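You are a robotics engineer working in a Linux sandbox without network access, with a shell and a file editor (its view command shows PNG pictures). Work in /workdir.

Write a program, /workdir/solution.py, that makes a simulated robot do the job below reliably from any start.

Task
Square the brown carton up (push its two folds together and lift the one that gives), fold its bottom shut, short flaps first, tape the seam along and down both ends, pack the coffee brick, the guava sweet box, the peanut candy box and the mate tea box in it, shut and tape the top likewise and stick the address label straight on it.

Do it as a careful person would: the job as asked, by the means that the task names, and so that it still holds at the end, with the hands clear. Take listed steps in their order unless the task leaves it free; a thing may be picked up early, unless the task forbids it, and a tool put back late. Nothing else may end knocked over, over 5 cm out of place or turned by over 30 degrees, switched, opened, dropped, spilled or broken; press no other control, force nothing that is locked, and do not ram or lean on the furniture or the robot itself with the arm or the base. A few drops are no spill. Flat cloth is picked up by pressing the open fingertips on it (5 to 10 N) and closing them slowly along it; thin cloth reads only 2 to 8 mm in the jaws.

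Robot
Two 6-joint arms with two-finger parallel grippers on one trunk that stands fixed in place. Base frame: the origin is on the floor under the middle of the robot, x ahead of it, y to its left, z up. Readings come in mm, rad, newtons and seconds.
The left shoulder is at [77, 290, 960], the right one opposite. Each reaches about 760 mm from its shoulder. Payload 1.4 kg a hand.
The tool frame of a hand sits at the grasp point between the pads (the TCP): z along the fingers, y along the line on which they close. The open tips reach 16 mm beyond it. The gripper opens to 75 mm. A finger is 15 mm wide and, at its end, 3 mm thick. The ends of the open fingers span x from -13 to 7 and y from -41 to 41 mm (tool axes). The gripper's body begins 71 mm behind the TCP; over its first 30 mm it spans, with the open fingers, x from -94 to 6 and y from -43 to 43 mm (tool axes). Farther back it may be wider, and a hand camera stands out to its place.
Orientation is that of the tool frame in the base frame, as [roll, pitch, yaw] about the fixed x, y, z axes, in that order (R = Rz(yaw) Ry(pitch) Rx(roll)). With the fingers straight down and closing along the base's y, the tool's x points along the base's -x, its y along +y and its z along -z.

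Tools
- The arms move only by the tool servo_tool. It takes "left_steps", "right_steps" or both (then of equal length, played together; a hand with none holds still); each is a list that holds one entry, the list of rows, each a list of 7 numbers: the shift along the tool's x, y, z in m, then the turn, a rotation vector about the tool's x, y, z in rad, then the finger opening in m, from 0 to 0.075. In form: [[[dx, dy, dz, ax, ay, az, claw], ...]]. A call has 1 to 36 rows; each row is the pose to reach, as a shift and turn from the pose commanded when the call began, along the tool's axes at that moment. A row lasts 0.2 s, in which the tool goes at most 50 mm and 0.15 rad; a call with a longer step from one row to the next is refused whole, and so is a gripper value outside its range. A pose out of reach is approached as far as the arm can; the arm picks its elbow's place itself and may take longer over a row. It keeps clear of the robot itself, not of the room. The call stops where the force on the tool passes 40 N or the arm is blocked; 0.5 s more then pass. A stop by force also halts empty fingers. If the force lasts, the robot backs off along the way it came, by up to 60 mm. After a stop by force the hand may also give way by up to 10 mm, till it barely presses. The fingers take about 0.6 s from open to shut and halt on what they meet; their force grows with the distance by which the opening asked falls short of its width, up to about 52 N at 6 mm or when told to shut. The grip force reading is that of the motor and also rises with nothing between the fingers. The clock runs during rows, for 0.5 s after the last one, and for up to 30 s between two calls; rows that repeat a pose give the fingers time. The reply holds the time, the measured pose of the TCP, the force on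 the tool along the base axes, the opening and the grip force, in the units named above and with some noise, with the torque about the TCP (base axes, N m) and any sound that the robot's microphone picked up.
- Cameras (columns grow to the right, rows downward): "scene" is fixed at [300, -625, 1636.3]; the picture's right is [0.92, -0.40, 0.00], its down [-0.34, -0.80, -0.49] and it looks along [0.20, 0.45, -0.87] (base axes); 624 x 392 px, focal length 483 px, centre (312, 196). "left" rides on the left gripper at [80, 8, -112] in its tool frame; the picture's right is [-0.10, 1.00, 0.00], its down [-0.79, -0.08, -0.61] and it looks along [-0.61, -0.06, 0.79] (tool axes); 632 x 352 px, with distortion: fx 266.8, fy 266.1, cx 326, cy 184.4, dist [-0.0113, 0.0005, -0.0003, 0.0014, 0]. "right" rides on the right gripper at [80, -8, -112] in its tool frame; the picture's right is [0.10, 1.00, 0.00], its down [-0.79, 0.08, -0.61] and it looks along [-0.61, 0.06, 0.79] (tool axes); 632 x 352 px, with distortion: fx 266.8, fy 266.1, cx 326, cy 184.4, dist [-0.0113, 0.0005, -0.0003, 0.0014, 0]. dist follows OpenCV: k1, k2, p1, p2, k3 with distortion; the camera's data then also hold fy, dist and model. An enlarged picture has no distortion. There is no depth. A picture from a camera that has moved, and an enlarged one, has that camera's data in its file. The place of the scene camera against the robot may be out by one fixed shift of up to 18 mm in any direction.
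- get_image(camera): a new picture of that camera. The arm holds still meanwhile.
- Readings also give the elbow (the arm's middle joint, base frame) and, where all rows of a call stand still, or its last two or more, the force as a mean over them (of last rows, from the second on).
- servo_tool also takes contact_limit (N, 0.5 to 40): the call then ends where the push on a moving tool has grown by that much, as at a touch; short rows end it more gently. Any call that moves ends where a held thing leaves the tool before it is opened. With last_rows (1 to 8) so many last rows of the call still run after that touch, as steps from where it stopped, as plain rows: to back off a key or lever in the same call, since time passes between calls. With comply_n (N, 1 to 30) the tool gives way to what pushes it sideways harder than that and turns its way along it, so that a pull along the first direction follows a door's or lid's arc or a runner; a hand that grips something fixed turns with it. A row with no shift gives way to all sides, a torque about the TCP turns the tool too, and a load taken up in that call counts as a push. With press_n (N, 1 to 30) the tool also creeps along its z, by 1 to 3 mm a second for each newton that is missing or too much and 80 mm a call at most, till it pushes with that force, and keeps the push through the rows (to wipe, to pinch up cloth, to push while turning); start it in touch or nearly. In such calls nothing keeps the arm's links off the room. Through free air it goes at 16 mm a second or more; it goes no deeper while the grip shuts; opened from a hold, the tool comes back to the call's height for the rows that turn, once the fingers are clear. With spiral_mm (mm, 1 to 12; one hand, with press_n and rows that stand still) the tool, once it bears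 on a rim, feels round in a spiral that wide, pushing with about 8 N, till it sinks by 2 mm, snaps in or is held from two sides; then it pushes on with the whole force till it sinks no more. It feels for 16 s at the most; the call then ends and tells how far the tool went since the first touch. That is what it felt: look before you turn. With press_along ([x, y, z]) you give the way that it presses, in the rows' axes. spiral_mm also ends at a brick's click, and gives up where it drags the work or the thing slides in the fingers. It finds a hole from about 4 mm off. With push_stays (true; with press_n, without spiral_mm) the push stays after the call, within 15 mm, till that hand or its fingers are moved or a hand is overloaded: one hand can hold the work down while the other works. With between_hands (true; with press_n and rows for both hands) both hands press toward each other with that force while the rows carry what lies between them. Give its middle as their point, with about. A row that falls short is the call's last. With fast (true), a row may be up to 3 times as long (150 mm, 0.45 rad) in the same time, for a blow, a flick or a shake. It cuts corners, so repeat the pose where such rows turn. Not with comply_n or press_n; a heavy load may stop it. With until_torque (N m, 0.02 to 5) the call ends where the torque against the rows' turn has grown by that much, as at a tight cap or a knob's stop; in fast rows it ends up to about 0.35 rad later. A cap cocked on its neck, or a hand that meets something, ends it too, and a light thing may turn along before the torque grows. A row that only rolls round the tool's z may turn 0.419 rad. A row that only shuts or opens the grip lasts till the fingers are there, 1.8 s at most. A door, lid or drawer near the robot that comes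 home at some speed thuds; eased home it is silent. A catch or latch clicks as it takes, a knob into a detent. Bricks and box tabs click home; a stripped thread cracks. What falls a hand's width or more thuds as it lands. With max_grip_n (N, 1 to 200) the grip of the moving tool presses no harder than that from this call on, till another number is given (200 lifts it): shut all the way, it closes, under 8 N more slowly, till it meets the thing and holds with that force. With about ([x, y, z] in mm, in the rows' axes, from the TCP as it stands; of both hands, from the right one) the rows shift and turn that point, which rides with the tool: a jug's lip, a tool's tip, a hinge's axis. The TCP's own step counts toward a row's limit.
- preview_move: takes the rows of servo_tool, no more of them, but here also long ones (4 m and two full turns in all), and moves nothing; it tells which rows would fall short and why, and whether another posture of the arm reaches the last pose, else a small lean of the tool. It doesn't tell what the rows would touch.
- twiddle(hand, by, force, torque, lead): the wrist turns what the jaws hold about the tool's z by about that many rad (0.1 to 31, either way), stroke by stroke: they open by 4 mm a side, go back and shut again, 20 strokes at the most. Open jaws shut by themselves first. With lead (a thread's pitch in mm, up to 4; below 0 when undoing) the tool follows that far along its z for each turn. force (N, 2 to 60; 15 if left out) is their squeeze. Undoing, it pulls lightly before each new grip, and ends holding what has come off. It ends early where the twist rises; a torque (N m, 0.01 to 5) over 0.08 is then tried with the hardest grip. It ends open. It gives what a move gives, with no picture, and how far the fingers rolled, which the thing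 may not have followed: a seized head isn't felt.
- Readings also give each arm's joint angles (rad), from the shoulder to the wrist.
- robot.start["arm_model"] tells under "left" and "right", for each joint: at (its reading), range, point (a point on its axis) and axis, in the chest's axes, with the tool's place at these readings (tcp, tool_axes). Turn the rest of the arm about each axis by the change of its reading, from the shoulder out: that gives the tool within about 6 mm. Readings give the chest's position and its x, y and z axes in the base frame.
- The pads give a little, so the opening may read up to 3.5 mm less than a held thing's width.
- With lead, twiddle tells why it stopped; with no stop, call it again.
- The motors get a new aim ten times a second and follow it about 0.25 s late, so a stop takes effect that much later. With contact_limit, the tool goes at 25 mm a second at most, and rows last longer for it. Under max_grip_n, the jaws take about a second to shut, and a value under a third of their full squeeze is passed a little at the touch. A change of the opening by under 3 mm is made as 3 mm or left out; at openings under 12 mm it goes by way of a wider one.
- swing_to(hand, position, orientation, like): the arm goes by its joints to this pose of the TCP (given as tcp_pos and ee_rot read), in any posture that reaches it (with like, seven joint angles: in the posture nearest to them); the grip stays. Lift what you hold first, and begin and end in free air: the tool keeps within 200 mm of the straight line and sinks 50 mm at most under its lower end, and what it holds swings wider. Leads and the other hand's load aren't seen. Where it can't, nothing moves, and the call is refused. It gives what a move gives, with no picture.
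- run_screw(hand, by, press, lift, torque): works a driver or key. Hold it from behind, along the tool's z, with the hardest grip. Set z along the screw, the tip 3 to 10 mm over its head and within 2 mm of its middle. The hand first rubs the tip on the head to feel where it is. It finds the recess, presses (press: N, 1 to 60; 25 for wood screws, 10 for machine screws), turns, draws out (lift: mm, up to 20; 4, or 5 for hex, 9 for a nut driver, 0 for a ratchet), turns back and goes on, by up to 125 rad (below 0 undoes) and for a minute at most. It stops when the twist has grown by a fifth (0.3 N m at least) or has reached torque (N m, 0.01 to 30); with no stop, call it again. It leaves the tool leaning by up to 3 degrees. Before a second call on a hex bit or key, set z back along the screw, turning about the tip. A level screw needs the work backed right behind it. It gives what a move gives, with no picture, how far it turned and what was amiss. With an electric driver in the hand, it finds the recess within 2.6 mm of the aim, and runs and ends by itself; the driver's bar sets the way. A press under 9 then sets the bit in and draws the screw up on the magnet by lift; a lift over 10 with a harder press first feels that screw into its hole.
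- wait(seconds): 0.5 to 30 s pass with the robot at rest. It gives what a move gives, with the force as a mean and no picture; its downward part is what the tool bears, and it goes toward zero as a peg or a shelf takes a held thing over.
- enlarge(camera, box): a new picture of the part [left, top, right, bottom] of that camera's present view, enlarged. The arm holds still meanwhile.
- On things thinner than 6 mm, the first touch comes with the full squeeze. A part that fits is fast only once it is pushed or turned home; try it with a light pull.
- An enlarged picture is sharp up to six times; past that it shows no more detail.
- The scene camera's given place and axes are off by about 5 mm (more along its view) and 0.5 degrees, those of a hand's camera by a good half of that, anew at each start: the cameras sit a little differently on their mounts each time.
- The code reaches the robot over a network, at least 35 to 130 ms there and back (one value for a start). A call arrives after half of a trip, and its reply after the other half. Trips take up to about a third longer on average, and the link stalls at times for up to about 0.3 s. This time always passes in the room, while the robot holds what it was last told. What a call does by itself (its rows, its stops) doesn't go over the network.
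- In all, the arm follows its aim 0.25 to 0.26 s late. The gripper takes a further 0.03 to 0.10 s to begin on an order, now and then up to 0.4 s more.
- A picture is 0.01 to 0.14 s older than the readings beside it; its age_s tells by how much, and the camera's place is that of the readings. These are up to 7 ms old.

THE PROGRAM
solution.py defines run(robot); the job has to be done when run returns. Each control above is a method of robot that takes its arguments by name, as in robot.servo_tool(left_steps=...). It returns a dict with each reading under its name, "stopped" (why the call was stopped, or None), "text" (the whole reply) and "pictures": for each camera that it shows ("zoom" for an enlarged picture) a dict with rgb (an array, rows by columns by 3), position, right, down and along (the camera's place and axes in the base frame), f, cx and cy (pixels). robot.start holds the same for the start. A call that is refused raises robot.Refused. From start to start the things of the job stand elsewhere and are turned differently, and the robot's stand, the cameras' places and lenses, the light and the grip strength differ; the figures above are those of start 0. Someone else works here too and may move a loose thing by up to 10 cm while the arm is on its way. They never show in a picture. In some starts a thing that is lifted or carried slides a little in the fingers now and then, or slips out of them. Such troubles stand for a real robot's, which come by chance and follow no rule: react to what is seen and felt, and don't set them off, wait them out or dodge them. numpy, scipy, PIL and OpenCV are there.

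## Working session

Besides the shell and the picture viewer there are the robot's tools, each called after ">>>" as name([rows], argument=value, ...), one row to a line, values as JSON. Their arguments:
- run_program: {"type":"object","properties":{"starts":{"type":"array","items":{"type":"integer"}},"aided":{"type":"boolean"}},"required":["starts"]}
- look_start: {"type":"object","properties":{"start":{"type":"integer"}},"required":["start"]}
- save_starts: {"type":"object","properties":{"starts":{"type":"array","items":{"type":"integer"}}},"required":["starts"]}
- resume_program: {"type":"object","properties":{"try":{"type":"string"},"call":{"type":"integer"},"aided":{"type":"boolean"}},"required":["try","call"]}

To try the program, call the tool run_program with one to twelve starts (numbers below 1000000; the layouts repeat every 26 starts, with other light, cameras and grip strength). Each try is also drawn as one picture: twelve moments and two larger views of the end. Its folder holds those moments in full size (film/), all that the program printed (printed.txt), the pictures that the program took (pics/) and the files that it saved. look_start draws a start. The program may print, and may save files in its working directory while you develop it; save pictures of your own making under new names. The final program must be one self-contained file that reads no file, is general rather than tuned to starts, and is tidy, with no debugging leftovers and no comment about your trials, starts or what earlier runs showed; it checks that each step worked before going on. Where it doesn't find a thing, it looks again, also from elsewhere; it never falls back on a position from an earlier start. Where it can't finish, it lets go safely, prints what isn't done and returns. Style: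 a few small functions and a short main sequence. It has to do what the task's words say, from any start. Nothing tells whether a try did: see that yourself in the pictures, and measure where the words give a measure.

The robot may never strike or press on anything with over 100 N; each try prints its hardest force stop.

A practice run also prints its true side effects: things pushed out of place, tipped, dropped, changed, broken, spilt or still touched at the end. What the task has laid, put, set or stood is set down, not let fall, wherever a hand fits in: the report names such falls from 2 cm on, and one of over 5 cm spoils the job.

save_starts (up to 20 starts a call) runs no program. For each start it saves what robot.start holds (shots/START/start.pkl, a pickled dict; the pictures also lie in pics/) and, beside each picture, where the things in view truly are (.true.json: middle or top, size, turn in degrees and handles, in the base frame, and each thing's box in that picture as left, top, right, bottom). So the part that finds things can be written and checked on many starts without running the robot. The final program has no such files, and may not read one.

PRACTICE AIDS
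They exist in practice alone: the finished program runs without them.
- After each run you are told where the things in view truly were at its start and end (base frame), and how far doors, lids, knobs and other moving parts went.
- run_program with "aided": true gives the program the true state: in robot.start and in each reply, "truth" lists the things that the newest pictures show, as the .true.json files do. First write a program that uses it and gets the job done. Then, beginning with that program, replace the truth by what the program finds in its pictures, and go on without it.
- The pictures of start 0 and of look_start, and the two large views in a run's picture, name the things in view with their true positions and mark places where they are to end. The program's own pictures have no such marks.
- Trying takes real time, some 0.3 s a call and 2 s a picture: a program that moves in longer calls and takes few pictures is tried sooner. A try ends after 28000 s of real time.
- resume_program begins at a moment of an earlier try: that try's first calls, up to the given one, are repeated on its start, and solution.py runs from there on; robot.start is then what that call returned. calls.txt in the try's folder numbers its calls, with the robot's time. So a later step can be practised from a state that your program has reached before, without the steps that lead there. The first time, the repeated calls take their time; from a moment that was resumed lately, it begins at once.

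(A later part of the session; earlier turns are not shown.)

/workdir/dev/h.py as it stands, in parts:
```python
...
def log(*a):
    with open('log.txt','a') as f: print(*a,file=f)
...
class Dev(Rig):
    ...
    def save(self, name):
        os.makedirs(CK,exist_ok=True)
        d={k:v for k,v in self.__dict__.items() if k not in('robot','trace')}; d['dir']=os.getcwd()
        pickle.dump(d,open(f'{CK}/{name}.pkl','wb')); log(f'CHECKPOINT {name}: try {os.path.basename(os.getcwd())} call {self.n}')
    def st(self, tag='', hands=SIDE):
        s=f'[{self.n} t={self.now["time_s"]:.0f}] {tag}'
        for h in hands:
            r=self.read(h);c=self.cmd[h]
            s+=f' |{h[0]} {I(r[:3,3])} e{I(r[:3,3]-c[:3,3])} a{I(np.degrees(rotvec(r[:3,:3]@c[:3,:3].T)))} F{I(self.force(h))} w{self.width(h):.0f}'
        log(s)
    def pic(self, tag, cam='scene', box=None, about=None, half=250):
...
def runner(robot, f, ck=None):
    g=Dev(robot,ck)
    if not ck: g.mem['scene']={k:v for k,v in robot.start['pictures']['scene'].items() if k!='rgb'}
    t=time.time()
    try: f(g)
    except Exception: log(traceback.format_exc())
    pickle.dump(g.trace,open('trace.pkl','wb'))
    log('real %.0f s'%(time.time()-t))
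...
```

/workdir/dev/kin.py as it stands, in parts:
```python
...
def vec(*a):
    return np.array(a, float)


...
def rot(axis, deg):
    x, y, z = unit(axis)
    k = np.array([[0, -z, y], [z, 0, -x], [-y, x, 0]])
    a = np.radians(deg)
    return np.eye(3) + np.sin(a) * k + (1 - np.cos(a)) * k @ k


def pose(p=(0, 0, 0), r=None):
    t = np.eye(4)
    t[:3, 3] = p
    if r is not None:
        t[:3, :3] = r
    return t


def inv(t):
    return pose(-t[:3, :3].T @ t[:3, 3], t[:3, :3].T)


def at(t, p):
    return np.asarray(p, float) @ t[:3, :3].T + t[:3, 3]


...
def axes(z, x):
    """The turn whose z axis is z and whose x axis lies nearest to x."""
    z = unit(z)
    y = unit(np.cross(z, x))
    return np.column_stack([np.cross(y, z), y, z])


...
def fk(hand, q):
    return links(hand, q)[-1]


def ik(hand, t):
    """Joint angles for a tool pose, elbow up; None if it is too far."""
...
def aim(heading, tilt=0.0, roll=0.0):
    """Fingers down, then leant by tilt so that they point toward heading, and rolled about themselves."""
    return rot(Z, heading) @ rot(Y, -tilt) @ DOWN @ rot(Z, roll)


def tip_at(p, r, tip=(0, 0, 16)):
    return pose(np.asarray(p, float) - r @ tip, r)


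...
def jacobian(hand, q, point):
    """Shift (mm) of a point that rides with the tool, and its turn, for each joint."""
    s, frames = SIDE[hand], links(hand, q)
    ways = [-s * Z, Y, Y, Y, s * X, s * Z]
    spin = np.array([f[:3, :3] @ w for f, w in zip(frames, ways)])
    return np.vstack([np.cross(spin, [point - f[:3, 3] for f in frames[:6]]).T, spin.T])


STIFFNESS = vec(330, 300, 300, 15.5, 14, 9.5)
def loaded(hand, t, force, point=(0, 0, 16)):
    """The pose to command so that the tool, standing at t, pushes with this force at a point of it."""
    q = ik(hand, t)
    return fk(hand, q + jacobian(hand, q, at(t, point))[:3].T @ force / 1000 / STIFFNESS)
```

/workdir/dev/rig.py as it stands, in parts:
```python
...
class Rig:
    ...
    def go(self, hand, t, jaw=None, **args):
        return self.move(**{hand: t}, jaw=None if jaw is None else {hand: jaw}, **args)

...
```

```bash
cd /workdir && cat solution.py && ls runs | tail -5
```

```text
import sys; sys.path.insert(0,'/workdir/dev')
from h import *
ROLLER=vec(141,-50,0)
def main(g):
    H=g.mem['hold']; D=axes(-Y,-Z)
    def hand(p,gam,F=(0,0,0)):
        T=pose(p,rot(Y,gam)@D)@pose(-ROLLER)@inv(H)
        q=ik('right',T); tau=jacobian('right',q,at(T@H,(30,0,0)))[:3].T@(Z*5)+jacobian('right',q,vec(*p))[:3].T@vec(*F)
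        return fk('right',q+tau/1000/STIFFNESS)
    def tell(tag):
        g.st(tag,['right']); g.pic(tag,'left'); t=g.truth['red tape gun']; log('   ',t['centre'],t['foot_top_z'],t['yaw'],t['tilt'],[k for k in g.truth if 'tape' in k])
    R=aim(-90,40); g.go('left',[tip_at((470,-30,860),R),tip_at((470,-40,790),R)]); g.go('left',loaded('left',tip_at((470,-40,748),R),-Z*12),speed=40)
    g.go('right',hand((550,-230,800),-15)); tell('a')
    g.go('right',hand((550,-230,765),-15,-Z*5),speed=30); tell('b'); g.save('gun2')
    g.go('right',hand((500,-230,765),-15,-Z*5),speed=40); tell('c')
    g.go('right',hand((430,-230,765),-15,-Z*5),speed=40); tell('d'); g.save('gun3')
    g.go('right',hand((410,-230,800),-15),speed=40); tell('e'); g.pic('s',about=(480,-200,760),half=200)
def run(robot): runner(robot,main,'gun1')
025_start17
026_start17
027_start17
028_start17
029_start17
```

```bash
cd /workdir && cat dev/kin.py dev/rig.py dev/h.py
```

```text
import numpy as np
from scipy.spatial.transform import Rotation

PI = np.pi
SIDE = {"left": 1.0, "right": -1.0}
Q_LOW = np.array([-2.583, -1.535, 0.035, -1.535, 0.035, -2.059])
Q_HIGH = np.array([3.019, 2.059, 3.054, 1.535, 3.106, 2.059])
X, Y, Z = np.eye(3)
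TABLE = 740.0


def vec(*a):
    return np.array(a, float)


def unit(v):
    return np.asarray(v, float) / np.linalg.norm(v)


def rot(axis, deg):
    x, y, z = unit(axis)
    k = np.array([[0, -z, y], [z, 0, -x], [-y, x, 0]])
    a = np.radians(deg)
    return np.eye(3) + np.sin(a) * k + (1 - np.cos(a)) * k @ k


def pose(p=(0, 0, 0), r=None):
    t = np.eye(4)
    t[:3, 3] = p
    if r is not None:
        t[:3, :3] = r
    return t


def inv(t):
    return pose(-t[:3, :3].T @ t[:3, 3], t[:3, :3].T)


def at(t, p):
    return np.asarray(p, float) @ t[:3, :3].T + t[:3, 3]


def rotvec(r):
    return Rotation.from_matrix(r).as_rotvec()


def from_rotvec(v):
    return Rotation.from_rotvec(v).as_matrix()


def axes(z, x):
    """The turn whose z axis is z and whose x axis lies nearest to x."""
    z = unit(z)
    y = unit(np.cross(z, x))
    return np.column_stack([np.cross(y, z), y, z])


def blend(a, b, s):
    turn = from_rotvec(s * rotvec(a[:3, :3].T @ b[:3, :3]))
    return pose(a[:3, 3] + s * (b[:3, 3] - a[:3, 3]), a[:3, :3] @ turn)


def links(hand, q):
    """Frames of the six joints and of the tool."""
    s = SIDE[hand]
    d = np.degrees(q)
    steps = [pose((60, 300 * s, 960), rot(Z, -s * d[0])), pose((20, 0, 0), rot(Y, d[1])),
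             pose((0, 0, 264), rot(Y, d[2] - 90)), pose((245, 0, 60), rot(Y, d[3] - 90)),
             pose((0, 0, -74), rot(X, s * (d[4] - 90))), pose((0, 0, 0), rot(Z, s * d[5])),
             pose((-44, 0, -166.3), np.diag([-1.0, 1, -1]))]
    out = [steps[0]]
    for step in steps[1:]:
        out.append(out[-1] @ step)
    return out


def fk(hand, q):
    return links(hand, q)[-1]


def ik(hand, t):
    """Joint angles for a tool pose, elbow up; None if it is too far."""
    s = SIDE[hand]
    w = at(t, (-44, 0, -166.3)) - vec(60, 300 * s, 960)
    yaw = np.arctan2(w[1], w[0])
    r = rot(Z, -np.degrees(yaw)) @ t[:3, :3] @ np.diag([-1.0, 1, -1])
    pitch = np.arctan2(r[0, 2], r[2, 2])
    side = -np.arcsin(np.clip(r[1, 2], -1, 1))
    roll = np.arctan2(r[1, 0], r[1, 1])
    u, v = np.hypot(w[0], w[1]) - 20 + 74 * np.sin(pitch), w[2] + 74 * np.cos(pitch)
    fore = np.hypot(245, 60)
    c = (u * u + v * v - 264 ** 2 - fore ** 2) / (2 * 264 * fore)
    if abs(c) > 1:
        return None
    bend = np.arccos(c)
    q2 = np.arctan2(u, v) - np.arctan2(fore * np.sin(bend), 264 + fore * np.cos(bend))
    q3 = bend + np.arctan2(60, 245)
    return vec(-s * yaw, q2, q3, pitch - q2 - q3 + PI, s * side + PI / 2, s * roll)


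def margin(hand, t):
    """How far (degrees) the joint nearest to its end stays from it at this tool pose."""
    q = ik(hand, t)
    if q is None:
        return -90.0
    return np.degrees(min((q - Q_LOW).min(), (Q_HIGH - q).min(), q[2] - 0.5))


DOWN = np.diag([-1.0, 1, -1])


def aim(heading, tilt=0.0, roll=0.0):
    """Fingers down, then leant by tilt so that they point toward heading, and rolled about themselves."""
    return rot(Z, heading) @ rot(Y, -tilt) @ DOWN @ rot(Z, roll)


def tip_at(p, r, tip=(0, 0, 16)):
    return pose(np.asarray(p, float) - r @ tip, r)


def leant(hand, points, r, least=0.0, room=5.0):
    """r, leant away from the shoulder as little as it takes for the fingertips to reach all points."""
    points = np.reshape(points, (-1, 3))
    out = points.mean(0) - vec(60, 300 * SIDE[hand], 0)
    turns = [rot(np.cross(out, Z), a) @ r for a in np.arange(least, 70, 2.5)]
    free = [min(margin(hand, tip_at(p, t)) for p in points) for t in turns]
    return turns[int(np.argmax(np.minimum(free, room)))]


def hand_points(hand, jaw):
    """Points on the outline of a gripper, in its tool frame."""
    out = []
    for z, back, thick in ((16, -5, 3.5), (0, -16, 6), (-20, -35, 11), (-40, -52, 16), (-58, -80, 21)):
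        for s in (-1, 1):
            out += [(6, s * jaw / 2, z), (6, s * (jaw / 2 + thick), z), (back, s * (jaw / 2 + 4), z),
                    (back / 2, s * (jaw / 2 + thick * 0.8), z)]
    out += [(x, y, z) for x in (-94, -69, -44, -19, 6) for y in (-43, -21, 0, 21, 43) for z in (-68, -101)]
    out += [(-44 + 36 * np.cos(a), 36 * np.sin(a), z) for a in np.arange(8) * PI / 4 for z in (-130, -165, -200)]
    out += [(x, 8 * SIDE[hand] + y, z) for x in (30, 60, 92) for y in (-14, 14) for z in (-102, -128)]
    return np.array(out, float)


def box_gap(frame, half, points):
    """The least distance of points from a box; below 0 if one lies inside."""
    d = np.abs(at(inv(frame), points)) - half
    return (np.linalg.norm(np.maximum(d, 0), axis=-1) + np.minimum(d.max(-1), 0)).min()


def jacobian(hand, q, point):
    """Shift (mm) of a point that rides with the tool, and its turn, for each joint."""
    s, frames = SIDE[hand], links(hand, q)
    ways = [-s * Z, Y, Y, Y, s * X, s * Z]
    spin = np.array([f[:3, :3] @ w for f, w in zip(frames, ways)])
    return np.vstack([np.cross(spin, [point - f[:3, 3] for f in frames[:6]]).T, spin.T])


STIFFNESS = vec(330, 300, 300, 15.5, 14, 9.5)


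def loaded(hand, t, force, point=(0, 0, 16)):
    """The pose to command so that the tool, standing at t, pushes with this force at a point of it."""
    q = ik(hand, t)
    return fk(hand, q + jacobian(hand, q, at(t, point))[:3].T @ force / 1000 / STIFFNESS)
from kin import *
import re


class Rig:
    """The two arms: keeps the commanded poses and turns waypoints into rows."""

    def __init__(self, robot):
        self.robot = robot
        self.now = robot.start
        self.cmd = {h: self.read(h) for h in SIDE}
        self.jaw = {h: 75.0 for h in SIDE}

    def call(self, name, **args):
        reply = getattr(self.robot, name)(**args)
        if "time_s" in reply:
            self.now = reply
        return reply

    def read(self, hand):
        return pose(self.now[hand + "_tcp_pos"], Rotation.from_euler("xyz", self.now[hand + "_ee_rot"]).as_matrix())

    def joints(self, hand):
        return np.delete(np.array(self.now[hand + "_joint angles"], float), 2)

    def force(self, hand):
        return np.array(self.now.get(hand + "_mean force", self.now[hand + "_wrist_force"]), float)

    def width(self, hand):
        return self.now[hand + "_grip_width"]

    def swing(self, hand, t):
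        like = np.insert(ik(hand, t), 2, 0.0)
        self.call("swing_to", hand=hand, position=t[:3, 3].tolist(),
                  orientation=Rotation.from_matrix(t[:3, :3]).as_euler("xyz").tolist(), like=like.tolist())
        self.cmd[hand] = t.copy()

    def play(self, rows, **options):
        """rows: for each hand that moves, a list of (pose, opening). Tells whether a touch ended it."""
        for first in range(0, len(next(iter(rows.values()))), 36):
            part = {h: r[first:first + 36] for h, r in rows.items()}
            steps = {}
            for h, r in part.items():
                rel = [(inv(self.cmd[h]) @ t, w) for t, w in r]
                steps[h + "_steps"] = [[[*(t[:3, 3] / 1000), *rotvec(t[:3, :3]), w / 1000] for t, w in rel]]
            reply = self.call("servo_tool", **steps, **options)
            if reply["stopped"]:
                found = re.search(r"row (\d+)", reply["stopped"])
                for h, r in part.items():
                    self.after_stop(h, r, int(found.group(1)) if found else len(r))
                    if "now the measured one" in reply["stopped"]:
                        self.cmd[h] = self.read(h)
                return True
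            for h, r in part.items():
                self.cmd[h], self.jaw[h] = r[-1]
        return False

    def after_stop(self, hand, rows, row):
        track = [self.cmd[hand]] + [t for t, _ in rows[:row]]
        a, b = track[-2:]
        way = b[:3, 3] - a[:3, 3]
        s = (self.read(hand)[:3, 3] - a[:3, 3]) @ way / max(way @ way, 1e-6)
        t = blend(a, b, np.clip(s, 0, 1))
        t[:3, 3] = a[:3, 3] + s * way
        self.cmd[hand], self.jaw[hand] = t, rows[row - 1][1]

    def move(self, speed=150.0, spin=40.0, jaw=None, hold=0, **args):
        """Straight moves through waypoints (left=..., right=...), both hands in step."""
        ways = {h: np.reshape(args.pop(h), (-1, 4, 4)) for h in SIDE if args.get(h) is not None}
        jaws = {h: (jaw or {}).get(h, self.jaw[h]) for h in ways}
        rows, last = {h: [] for h in ways}, dict(self.cmd)
        for k in range(max(len(w) for w in ways.values())):
            goal = {h: w[min(k, len(w) - 1)] for h, w in ways.items()}
            need = max(max(np.linalg.norm(goal[h][:3, 3] - last[h][:3, 3]) / speed,
                           np.degrees(np.linalg.norm(rotvec(last[h][:3, :3].T @ goal[h][:3, :3]))) / spin) for h in ways)
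            n = max(1, int(np.ceil(need / 0.2 - 1e-6)))
            for h in ways:
                rows[h] += [(blend(last[h], goal[h], (i + 1) / n), jaws[h]) for i in range(n)]
            last.update(goal)
        for h in ways:
            rows[h] += [rows[h][-1]] * hold
        return self.play(rows, **args)

    def go(self, hand, t, jaw=None, **args):
        return self.move(**{hand: t}, jaw=None if jaw is None else {hand: jaw}, **args)

    def shift(self, hand, d, **args):
        return self.go(hand, pose(d) @ self.cmd[hand], **args)

    def grip(self, hand, jaw, **args):
        return self.go(hand, self.cmd[hand], jaw=jaw, hold=1, **args)
"""Development harness: log, checkpoints, truth, pictures."""
import os, pickle, sys, time, traceback, json
from PIL import Image
from rig import *
np.set_printoptions(precision=1, suppress=True, linewidth=170)
CK='/workdir/ck'; DRY=[]
def log(*a):
    with open('log.txt','a') as f: print(*a,file=f)
def I(v): return '('+','.join('%d'%round(x) for x in np.ravel(v))+')'
class Dev(Rig):
    def __init__(self, robot, ck=None):
        super().__init__(robot)
        self.n=0; self.truth={}; self.mem={}; self.k=0; self.trace=[]
        if ck:
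            d=pickle.load(open(f'{CK}/{ck}.pkl','rb')); d.pop('dir'); d.pop('trace',0); self.__dict__.update(d); self.k=0
        self.take(robot.start)
    def take(self, r):
        for t in r.get('truth',[]) or []: self.truth[t['name'].replace('brown carton ','')]=dict(t,n=self.n)
    def call(self, name, **args):
        if name=='servo_tool':
            for h in SIDE:
                if h+'_steps' in args:
                    m=[margin(h,self.cmd[h]@pose(np.array(r[:3])*1000,from_rotvec(r[3:6]))) for r in args[h+'_steps'][0]]
                    if min(m)<0.5: log('!! reach',h,np.round(m))
                    self.near(h,[(self.cmd[h]@pose(np.array(r[:3])*1000,from_rotvec(r[3:6])),r[6]*1000) for r in args[h+'_steps'][0]])
        if name=='swing_to': self.near(args['hand'],[(pose(args['position'],Rotation.from_euler('xyz',args['orientation']).as_matrix()),self.jaw[args['hand']])])
        self.n+=1
        self.trace.append(dict(n=self.n,cmd=dict(self.cmd),now={k:v for k,v in self.now.items() if k not in('pictures','truth','arm_model','text')}))
        r=super().call(name,**args); self.take(r)
        if r['stopped']:
            log('  #',self.n,'STOP',r['stopped'][:110])
            if 'passed its limit' in r['stopped'] and not self.mem.get('tough'): self.st('hard stop'); self.pic('stop'); raise SystemError('hard stop')
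        for line in r['text'].split('\n'):
            if name in('servo_tool','swing_to','wait') and not re.match(r"(stops so far|time_s|left_|right_|chest|(left|right) joints allow|stopped)",line): log('  #',self.n,line[:200])
        return r
    def near(self,h,rows):
        P=np.vstack([at(T,hand_points(h,w)) for T,w in rows]); B={}
        for k,t in self.truth.items():
            if 'size' in t and 'centre' in t and k not in ('brown carton','red tape gun') and k not in self.mem.get('skip',()): B[k]=(pose(t['centre'],rot(Z,t['yaw'])),np.array(t['size'])/2)
        if 'address label' in B and 'label feeder' not in B and B['address label'][0][2,3]<816: B['feeder']=(B['address label'][0]@pose((0,33,-38)),vec(60,59,37))
        t=self.truth.get('red tape gun')
        if t and 'red tape gun' not in self.mem.get('skip',()): B['roll']=(pose(t['centre'],rot(Z,t['yaw']))@pose((45,0,0)),vec(54,56,29))
        s=[f'{k} {box_gap(*b,P):.0f}' for k,b in B.items() if box_gap(*b,P)<(6 if DRY else -4)]
        Q=np.vstack([at(T,hand_points(h,w)[16:]) for T,w in rows])
        if Q[:,2].min()<TABLE+4: s.append(f'table {Q[:,2].min()-TABLE:.0f}')
        if s: log('!! near',self.n+1,h,*s)
    def save(self, name):
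        os.makedirs(CK,exist_ok=True)
        d={k:v for k,v in self.__dict__.items() if k not in('robot','trace')}; d['dir']=os.getcwd()
        pickle.dump(d,open(f'{CK}/{name}.pkl','wb')); log(f'CHECKPOINT {name}: try {os.path.basename(os.getcwd())} call {self.n}')
    def st(self, tag='', hands=SIDE):
        s=f'[{self.n} t={self.now["time_s"]:.0f}] {tag}'
        for h in hands:
            r=self.read(h);c=self.cmd[h]
            s+=f' |{h[0]} {I(r[:3,3])} e{I(r[:3,3]-c[:3,3])} a{I(np.degrees(rotvec(r[:3,:3]@c[:3,:3].T)))} F{I(self.force(h))} w{self.width(h):.0f}'
        log(s)
    def pic(self, tag, cam='scene', box=None, about=None, half=250):
        if about is not None:
            p=self.mem.get('scene') or self.robot.start['pictures']['scene']
            q=np.array([p['right'],p['down'],p['along']])@(np.array(about)-p['position'])
            u=q[:2]/q[2]*p['f']+[p['cx'],p['cy']]; r=half/q[2]*p['f']
            box=[int(max(0,u[0]-r*1.3)),int(max(0,u[1]-r)),int(min(624,u[0]+r*1.3)),int(min(392,u[1]+r))]
        r=self.call('enlarge',camera=cam,box=box) if box else self.call('get_image',camera=cam)
        p=list(r['pictures'].values())[0]
        self.k+=1; Image.fromarray(p['rgb']).save(f'v{self.k:02d}_{tag}.png'); pickle.dump(dict(p,cam=cam,now={k:v for k,v in self.now.items() if k not in('pictures','truth','arm_model')},cmd=dict(self.cmd),truth=r.get('truth'),known=dict(self.truth)),open(f'v{self.k:02d}_{tag}.pkl','wb'))
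        return p
    def angles(self, tag='', look=False):
        if look: self.call('get_image',camera='scene')
        d={k.replace(' flap','').replace(' bottom','B').replace(' top','T').replace(' wall','W').replace('left','l').replace('right','r').replace('front','f').replace('back','b'):int(t['now']) for k,t in sorted(self.truth.items()) if 'now' in t and t['n']>=self.n-1}
        c=self.truth.get('brown carton')
        log('   ',tag,' '.join(f'{k}{v}' for k,v in d.items()), f"C{I(c['centre'])} y{c['yaw']} t{c['tilt']}" if c and c['n']>=self.n-1 else '')
def runner(robot, f, ck=None):
    g=Dev(robot,ck)
    if not ck: g.mem['scene']={k:v for k,v in robot.start['pictures']['scene'].items() if k!='rgb'}
    t=time.time()
    try: f(g)
    except Exception: log(traceback.format_exc())
    pickle.dump(g.trace,open('trace.pkl','wb'))
    log('real %.0f s'%(time.time()-t))
def cframe(g):
    g.call('get_image',camera='scene'); c=g.truth['brown carton']; return pose((*c['centre'][:2],TABLE),rot(Z,c['yaw']))
def tipz(g,h): return at(g.read(h),(0,0,16))[2]
def settle(g,h,T,n=2,speed=30):
    """go so that the reading equals T"""
    g.go(h,T,speed=speed)
    for i in range(n):
        e=T[:3,3]-g.read(h)[:3,3]
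        if np.abs(e).max()<0.5: break
        g.shift(h,e,speed=speed)
```

View /workdir/start0/pics/000_scene.png

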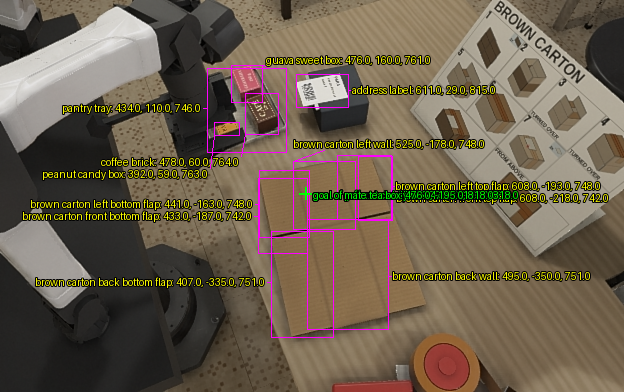

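```bash
cd /workdir && cat tools/dry.py tools/last.sh dev/exp_square.py; ls view runs/029_start17 ck; grep -l card -r runs/*/log.txt | head; ls runs/00*/ | head -80
```

```text
"""Dry run of solution.py on a robot that does just what it is told."""
import sys,os,pickle,json,importlib.util,numpy as np
sys.path.insert(0,'/workdir/dev')
from kin import *
class Refused(Exception): pass
class Mock:
    Refused=Refused
    def __init__(s,n,ck=None):
        s.start=pickle.load(open(f'/workdir/shots/{n%26}/start.pkl','rb'))
        T={}
        for c in ('scene','left','right'):
            for t in json.load(open(f'/workdir/shots/{n%26}/pics/000_{c}.true.json'))['things']: T[t['name']]=t
        s.start['truth']=list(T.values()); s.t=0
        s.cmd={h:pose(s.start[h+'_tcp_pos'],Rotation.from_euler('xyz',s.start[h+'_ee_rot']).as_matrix()) for h in SIDE}
        s.w={h:75 for h in SIDE}
        if ck:
            d=pickle.load(open(f'/workdir/ck/{ck}.pkl','rb')); s.cmd=dict(d['cmd']); s.w=dict(d['jaw']); s.start.pop('truth'); s.start=dict(s.reply(),pictures=s.start['pictures'])
    def reply(s):
        r=dict(stopped=None,text='',time_s=s.t,pictures={})
        for h in SIDE:
            q=ik(h,s.cmd[h]); q=np.zeros(6) if q is None else q
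            r.update({h+'_tcp_pos':s.cmd[h][:3,3],h+'_ee_rot':Rotation.from_matrix(s.cmd[h][:3,:3]).as_euler('xyz'),h+'_wrist_force':[0,0,0],h+'_moment':[0,0,0],h+'_grip_width':s.w[h],h+'_grip_force':0,h+'_joint angles':np.insert(q,2,0)})
        return r
    def servo_tool(s,**a):
        for h in SIDE:
            if h+'_steps' in a:
                rows=np.array(a[h+'_steps'][0]); assert len(rows)<=36
                P=[np.eye(4)]+[pose(r[:3]*1000,from_rotvec(r[3:6])) for r in rows]
                for p,q in zip(P,P[1:]):
                    d=inv(p)@q; assert np.linalg.norm(d[:3,3])<=50 and np.linalg.norm(rotvec(d[:3,:3]))<=.15,'step'
                assert 0<=rows[:,6].min() and rows[:,6].max()<=.075
                s.cmd[h]=s.cmd[h]@P[-1]; s.w[h]=rows[-1][6]*1000
        s.t+=len(rows)*.2+.6
        return s.reply()
    def swing_to(s,hand,position,orientation,like=None):
        s.cmd[hand]=pose(position,Rotation.from_euler('xyz',orientation).as_matrix()); s.t+=2
        if margin(hand,s.cmd[hand])<0.5: print('!! swing margin',hand,position)
        return s.reply()
    def wait(s,seconds): s.t+=seconds; return s.reply()
    def get_image(s,camera): return dict(stopped=None,text='',pictures={camera:s.start['pictures'][camera]})
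    def enlarge(s,camera,box): return dict(stopped=None,text='',pictures={'zoom':s.start['pictures'][camera]})
if __name__=='__main__':
    os.makedirs('/tmp/dry',exist_ok=True); os.chdir('/tmp/dry'); open('log.txt','w').close()
    import h; h.Dev.save=lambda s,n:None; h.DRY.append(1)
    sp=importlib.util.spec_from_file_location('sol','/workdir/solution.py'); m=importlib.util.module_from_spec(sp); sp.loader.exec_module(m)
    r=Mock(int(sys.argv[1]),sys.argv[2] if len(sys.argv)>2 else None); m.run(r)
    L=open('log.txt').read().split('\n'); tb=[i for i,l in enumerate(L) if 'Traceback' in l]
    print('\n'.join([l[:200] for l in L if l.startswith(('!!','>>'))]+(L[tb[0]:] if tb else []))); print('dry ok, sim time %.0f'%r.t)
#!/bin/bash
# show log of last run and make a montage of its v*.png ; usage: last.sh cols scale [n-th last]
cd /workdir; python3 -c "from PIL import Image; Image.new(\"RGB\",(8,8)).save(\"view/m.png\")"; d=$(ls -d runs/* | sort -V | tail -${3:-1} | head -1); echo $d; cat $d/log.txt 2>/dev/null | cut -c1-330
f=$(ls $d/v*.png 2>/dev/null); [ -n "$f" ] && python3 tools/mont.py view/m.png ${1:-3} ${2:-1.0} $f
exit 0
import sys; sys.path.insert(0,'/workdir/dev')
from h import *
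def main(g):
    C=g.mem['C']; ex=C[:3,0]; g.mem['skip']=['label feeder']; yaw=-94
    Rr=aim(yaw+180,37,90); J=9; Rl=aim(yaw,30,-90); low=vec(0,-np.sign(Rr[2,1])*J/2,16); up=vec(0,np.sign(Rr[2,1])*(J/2+3.5),16)
    g.move(left=tip_at(at(C,(-112,0,15)),Rl),right=tip_at(at(C,(272,0,25)),Rr,low),jaw=dict(right=J))
    g.move(left=tip_at(at(C,(-112,0,-1)),Rl),right=tip_at(at(C,(266,0,-1)),Rr,low),speed=30)
    g.move(left=tip_at(at(C,(-92,0,-1)),Rl),right=tip_at(at(C,(250,0,-1)),Rr,low),speed=30); g.st()
    R0=g.read('right'); Lr=g.read('left')
    g.move(left=loaded('left',Lr,ex*10-Z*4),right=loaded('right',pose(Z*3)@R0,-ex*10,up),speed=30); g.st()
    p0=at(g.read('right'),up); p0[2]=TABLE+9; B=p0-ex*150-Z*5; log(at(inv(C),p0))
    def force(a): return min(24,200/a+4)
    def way(a): return ex*np.cos(np.radians(a))+Z*np.sin(np.radians(a))
    def R(a): return aim(yaw+180,np.interp(a,(15,60),(37,25)),90)
    for a in (6,10,15,25,40,55,70,80,90):
        d=unit(ex*200+150*way(a))
        g.move(left=loaded('left',Lr,ex*force(a)-Z*4),right=loaded('right',tip_at(B+150*way(a),R(a),up),-d*force(a)-Z*np.interp(a,(40,70),(0,3)),up),speed=50)
        if a>20: g.st(a); g.angles(look=True)
    g.pic('r','right',box=[226,80,426,220]); g.save('sq2')
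    g.go('left',[pose(-ex*12+Z*60)@Lr,pose(-ex*40+Z*110)@Lr]); g.go('left',tip_at((380,150,920),DOWN)); g.angles(look=True)
    for top in (100,110,120,130):
        g.go('right',loaded('right',tip_at(B+150*way(top),R(90),up),-way(top)*7-ex*2,up),speed=50); g.st(top,['right']); g.angles(look=True)
    g.pic('l','left'); g.pic('r','right',box=[226,80,426,220])
    g.go('right',[loaded('right',tip_at(B+150*way(a),R(90),up),-way(a)*4,up) for a in range(top,85,-10)],speed=50); g.angles(look=True)
    g.shift('right',Z*30+ex*20,speed=50); g.angles('free',look=True); g.call('wait',seconds=10); g.angles('free',look=True)
    g.pic('s',about=at(C,(0,0,70))); g.save('sq3')
def run(robot): runner(robot,main,'sq0')
ck:
gun0.pkl
gun1.pkl
sq0.pkl
sq0b.pkl
sq0c.pkl
sq1.pkl
sq2.pkl
sq3.pkl

runs/029_start17:
calls.txt
film
film.png
log.txt
pics
printed.txt
solution.py
trace.pkl
v01_a.pkl
v01_a.png
v02_b.pkl
v02_b.png
v03_c.pkl
v03_c.png
v04_pre.pkl
v04_pre.png
v05_lift.pkl
v05_lift.png
v06_r.pkl
v06_r.png
v07_l.pkl
v07_l.png
v08_s.pkl
v08_s.png

view:
m.png
m2.png
n.png
runs/002_start1/:
pics

runs/003_start4/:
c1.png
c2.png
c3.png
c4.png
calls.txt
card.png
carton.png
film
film.png
lab.png
pics
printed.txt
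solution.py

runs/005_start13/:
calls.txt
e1.png
e2.png
film
film.png
grip.png
gun.png
gun2.png
gun3.png
pics
printed.txt
solution.py

runs/006_start4/:
calls.txt
film
film.png
pics
printed.txt
solution.py

runs/007_start4/:
calls.txt
film
film.png
gun.pkl
log.txt
pics
printed.txt
solution.py
v01_s.png
v02_g.png
v03_gz.png
v04_g.png
v05_gz.png
v06_g.png
v07_gz.png

runs/008_start17/:
calls.txt
film
film.png
log.txt
pics
printed.txt
solution.py
v01_a.png
v02_b.png
v03_c.png
v04_a10.png
v05_a30.png
v06_a50.png
v07_a70.png
v08_a90.png
v09_a110.png
v10_a130.png
v11_rel.png
v12_rel2.png

runs/009_start3/:
film
```

View /workdir/runs/003_start4/card.png

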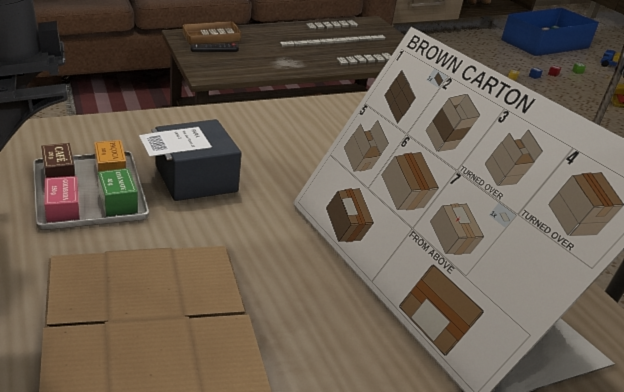

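View /workdir/runs/029_start17/v07_l.png

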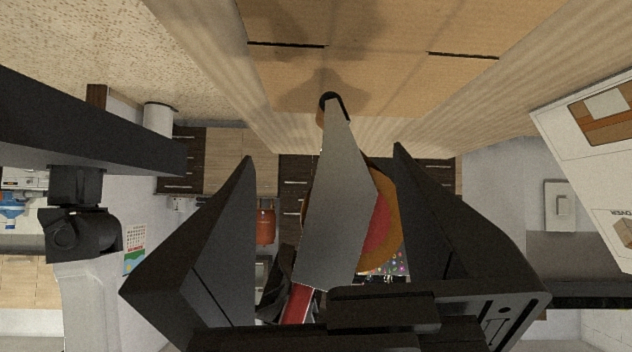

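View /workdir/runs/029_start17/v08_s.png

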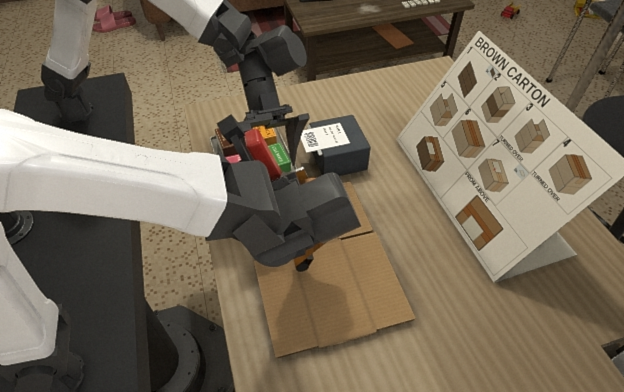

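```bash
cd /workdir && cat runs/029_start17/log.txt; cat runs/029_start17/solution.py; cat shots/17/pics/000_scene.true.json | python3 -c "
import json,sys
for t in json.load(sys.stdin)['things']: print({k:v for k,v in t.items() if k!='box'})"
```

```text
{'name': 'red tape gun', 'centre': [484.0, -448.0, 769.0], 'size': [307.0, 125.0, 58.0], 'yaw': -2.0, 'tilt': 0, 'foot_top_z': [740.0, 798.0], 'handles': [[390.0, -462.0, 769.0]], 'n': 3}
[12 t=17] grip |r (424,-464,768) e(0,-2,1) a(-1,0,0) F(0,0,1) w22
[13 t=20] lift |r (412,-460,906) e(-11,3,-10) a(1,3,0) F(0,-1,-6) w22
CHECKPOINT gun0: try 029_start17 call 14
[15 t=23] up |r (407,-155,998) e(-7,-6,-17) a(-4,3,0) F(2,0,-3) w22
{'name': 'red tape gun', 'centre': [448.0, -165.0, 950.0], 'size': [307.0, 125.0, 58.0], 'yaw': -13.0, 'tilt': 87, 'foot_top_z': [784.0, 1116.0], 'handles': [[405.0, -158.0, 1034.0]], 'n': 18}
CHECKPOINT gun1: try 029_start17 call 19
real 26 s
import sys; sys.path.insert(0,'/workdir/dev')
from h import *
def gun(g):
    t=g.truth.get('red tape gun') or dict(centre=[482,-431,769],yaw=-5); return pose(t['centre'],rot(Z,t['yaw']))
def main(g):
    g.swing('left',tip_at((300,300,950),DOWN))
    g.swing('right',tip_at((490,-440,850),DOWN)); g.pic('a','right'); G=gun(g); log(g.truth.get('red tape gun'))
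    g.go('right',tip_at(at(G,(10,-20,60)),aim(-50,0))); g.pic('b','right')
    g.go('right',tip_at(at(G,(0,0,90)),aim(0,0))); g.go('right',tip_at(at(G,(40,20,60)),aim(70,0))); g.pic('c','right')
    p=at(G,(-60,-17,-2)); R=G[:3,:3]@aim(0,40)
    g.go('right',pose(p+Z*100,R)); g.go('right',pose(p,R),speed=60); g.pic('pre','right'); g.grip('right',0); g.st('grip',['right'])
    g.mem['hold']=H=inv(g.read('right'))@G; g.mem['skip']=['red tape gun']
    g.shift('right',Z*150,speed=80); g.st('lift',['right']); g.pic('lift','right'); g.save('gun0')
    def hand(p,R): return pose(p,R)@pose((-153,0,0))@inv(H)
    D=axes(-Y,-Z)
    g.go('right',hand((520,-150,830),rot(Y,-25)@D)); g.st('up',['right']); g.pic('r','right')
    R=aim(-90,52); cam=vec(450,120,900); g.swing('left',pose(cam-R@vec(80,8,-112),R)); g.pic('l','left'); log(g.truth.get('red tape gun'))
    g.pic('s'); g.save('gun1')
def run(robot): runner(robot,main)
{'name': 'brown carton', 'centre': [487.0, -77.0, 742.0], 'size': [200.0, 101.0, 4.0], 'yaw': -91.0, 'tilt': 0, 'foot_top_z': [740.0, 743.0]}
{'name': 'coffee brick', 'centre': [372.0, 210.0, 764.0], 'size': [75.0, 48.0, 40.0], 'yaw': -85.0, 'tilt': 0, 'foot_top_z': [744.0, 784.0]}
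{'name': 'brown carton inside', 'top': [442.0, -76.0, 818.0], 'size': [188.0, 138.0], 'yaw': -91.0}
{'name': 'guava sweet box', 'centre': [378.0, 110.0, 761.0], 'size': [75.0, 50.0, 34.0], 'yaw': -90.0, 'tilt': 0, 'foot_top_z': [744.0, 778.0]}
{'name': 'peanut candy box', 'centre': [458.0, 214.0, 763.0], 'size': [72.0, 46.0, 38.0], 'yaw': -88.0, 'tilt': 0, 'foot_top_z': [744.0, 782.0]}
{'name': 'mate tea box', 'centre': [464.0, 115.0, 764.0], 'size': [70.0, 50.0, 40.0], 'yaw': -84.0, 'tilt': 0, 'foot_top_z': [744.0, 784.0]}
{'name': 'address label', 'centre': [576.0, 105.0, 815.0], 'size': [70.0, 100.0, 0.0], 'yaw': -91.0, 'tilt': 0, 'foot_top_z': [814.0, 816.0]}
{'name': 'pantry tray', 'centre': [418.0, 162.0, 746.0], 'size': [200.0, 170.0, 12.0], 'yaw': -87.0, 'tilt': 0, 'foot_top_z': [740.0, 752.0]}
{'name': 'brown carton left bottom flap', 'centre': [403.0, -50.0, 748.0], 'handles': [[372.0, -73.0, 749.0]], 'moves': 'turns', 'axis': [-0.02, -1.0, 0.03], 'pivot': [441.0, -51.0, 748.0], 'now': 0.0, 'shut_open': [90.0, 0.0]}
{'name': 'brown carton front bottom flap', 'centre': [398.0, -75.0, 742.0], 'handles': [[369.0, -42.0, 742.0]], 'moves': 'turns', 'axis': [0.02, 1.0, 0.0], 'pivot': [436.0, -76.0, 742.0], 'now': 0.0, 'shut_open': [90.0, 0.0]}
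{'name': 'label feeder', 'centre': [609.0, 105.0, 777.0], 'size': [120.0, 118.0, 75.0], 'yaw': -91.0, 'tilt': 0, 'foot_top_z': [740.0, 815.0]}
{'name': 'brown carton left wall', 'centre': [487.0, -52.0, 748.0], 'moves': 'turns', 'axis': [-1.0, 0.02, 0.0], 'pivot': [486.0, -127.0, 749.0], 'now': 2.0, 'shut_open': [90.0, 0.0]}
{'name': 'brown carton back bottom flap', 'centre': [395.0, -225.0, 751.0], 'handles': [[364.0, -256.0, 751.0]], 'moves': 'turns', 'axis': [-0.02, -1.0, 0.0], 'pivot': [433.0, -226.0, 751.0], 'now': 0.0, 'shut_open': [90.0, 0.0]}
{'name': 'brown carton right bottom flap', 'centre': [398.0, -250.0, 744.0], 'handles': [[369.0, -225.0, 744.0]], 'moves': 'turns', 'axis': [0.02, 1.0, -0.03], 'pivot': [436.0, -251.0, 744.0], 'now': -0.0, 'shut_open': [90.0, 0.0]}
{'name': 'brown carton left top flap', 'centre': [572.0, -54.0, 748.0], 'handles': [[602.0, -54.0, 748.0]], 'moves': 'turns', 'axis': [0.02, 1.0, -0.03], 'pivot': [534.0, -53.0, 748.0], 'now': 0.0, 'shut_open': [90.0, 0.0]}
{'name': 'brown carton back wall', 'centre': [484.0, -227.0, 751.0], 'moves': 'turns', 'axis': [-1.0, 0.02, 0.0], 'pivot': [481.0, -327.0, 749.0], 'now': 178.0, 'shut_open': [90.0, 0.0]}
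```

```bash
cd /workdir && cat > solution.py <<'E'
import sys; sys.path.insert(0,'/workdir/dev')
from h import *
ROLLER=vec(141,-50,0)
def main(g):
    H=g.mem['hold']; D=axes(-Y,-Z)
    def hand(p,gam,F=(0,0,0)):
        T=pose(p,rot(Y,gam)@D)@pose(-ROLLER)@inv(H)
        q=ik('right',T); tau=jacobian('right',q,at(T@H,(30,0,0)))[:3].T@(Z*5)+jacobian('right',q,vec(*p))[:3].T@vec(*F)
        return fk('right',q+tau/1000/STIFFNESS)
    def tell(tag):
        g.st(tag,['right']); g.pic(tag,'left'); t=g.truth['red tape gun']; log('   ',t['centre'],t['foot_top_z'],t['yaw'],t['tilt'],[k for k in g.truth if 'tape' in k])
    R=aim(-90,28); g.go('left',[tip_at((470,-50,860),R),tip_at((470,-60,790),R)]); g.go('left',loaded('left',tip_at((470,-60,748),R),-Z*12),speed=40)
    g.go('right',hand((550,-230,800),-15)); tell('a')
    g.go('right',hand((550,-230,765),-15,-Z*5),speed=30); tell('b'); g.save('gun2')
    g.go('right',hand((500,-230,765),-15,-Z*5),speed=40); tell('c')
    g.go('right',hand((430,-230,765),-15,-Z*5),speed=40); tell('d'); g.save('gun3')
    g.go('right',hand((410,-230,800),-15),speed=40); tell('e'); g.pic('s',about=(480,-200,760),half=200)
def run(robot): runner(robot,main,'gun1')
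E
python3 tools/dry.py 17 gun1
```

```text
dry ok, sim time 14
```

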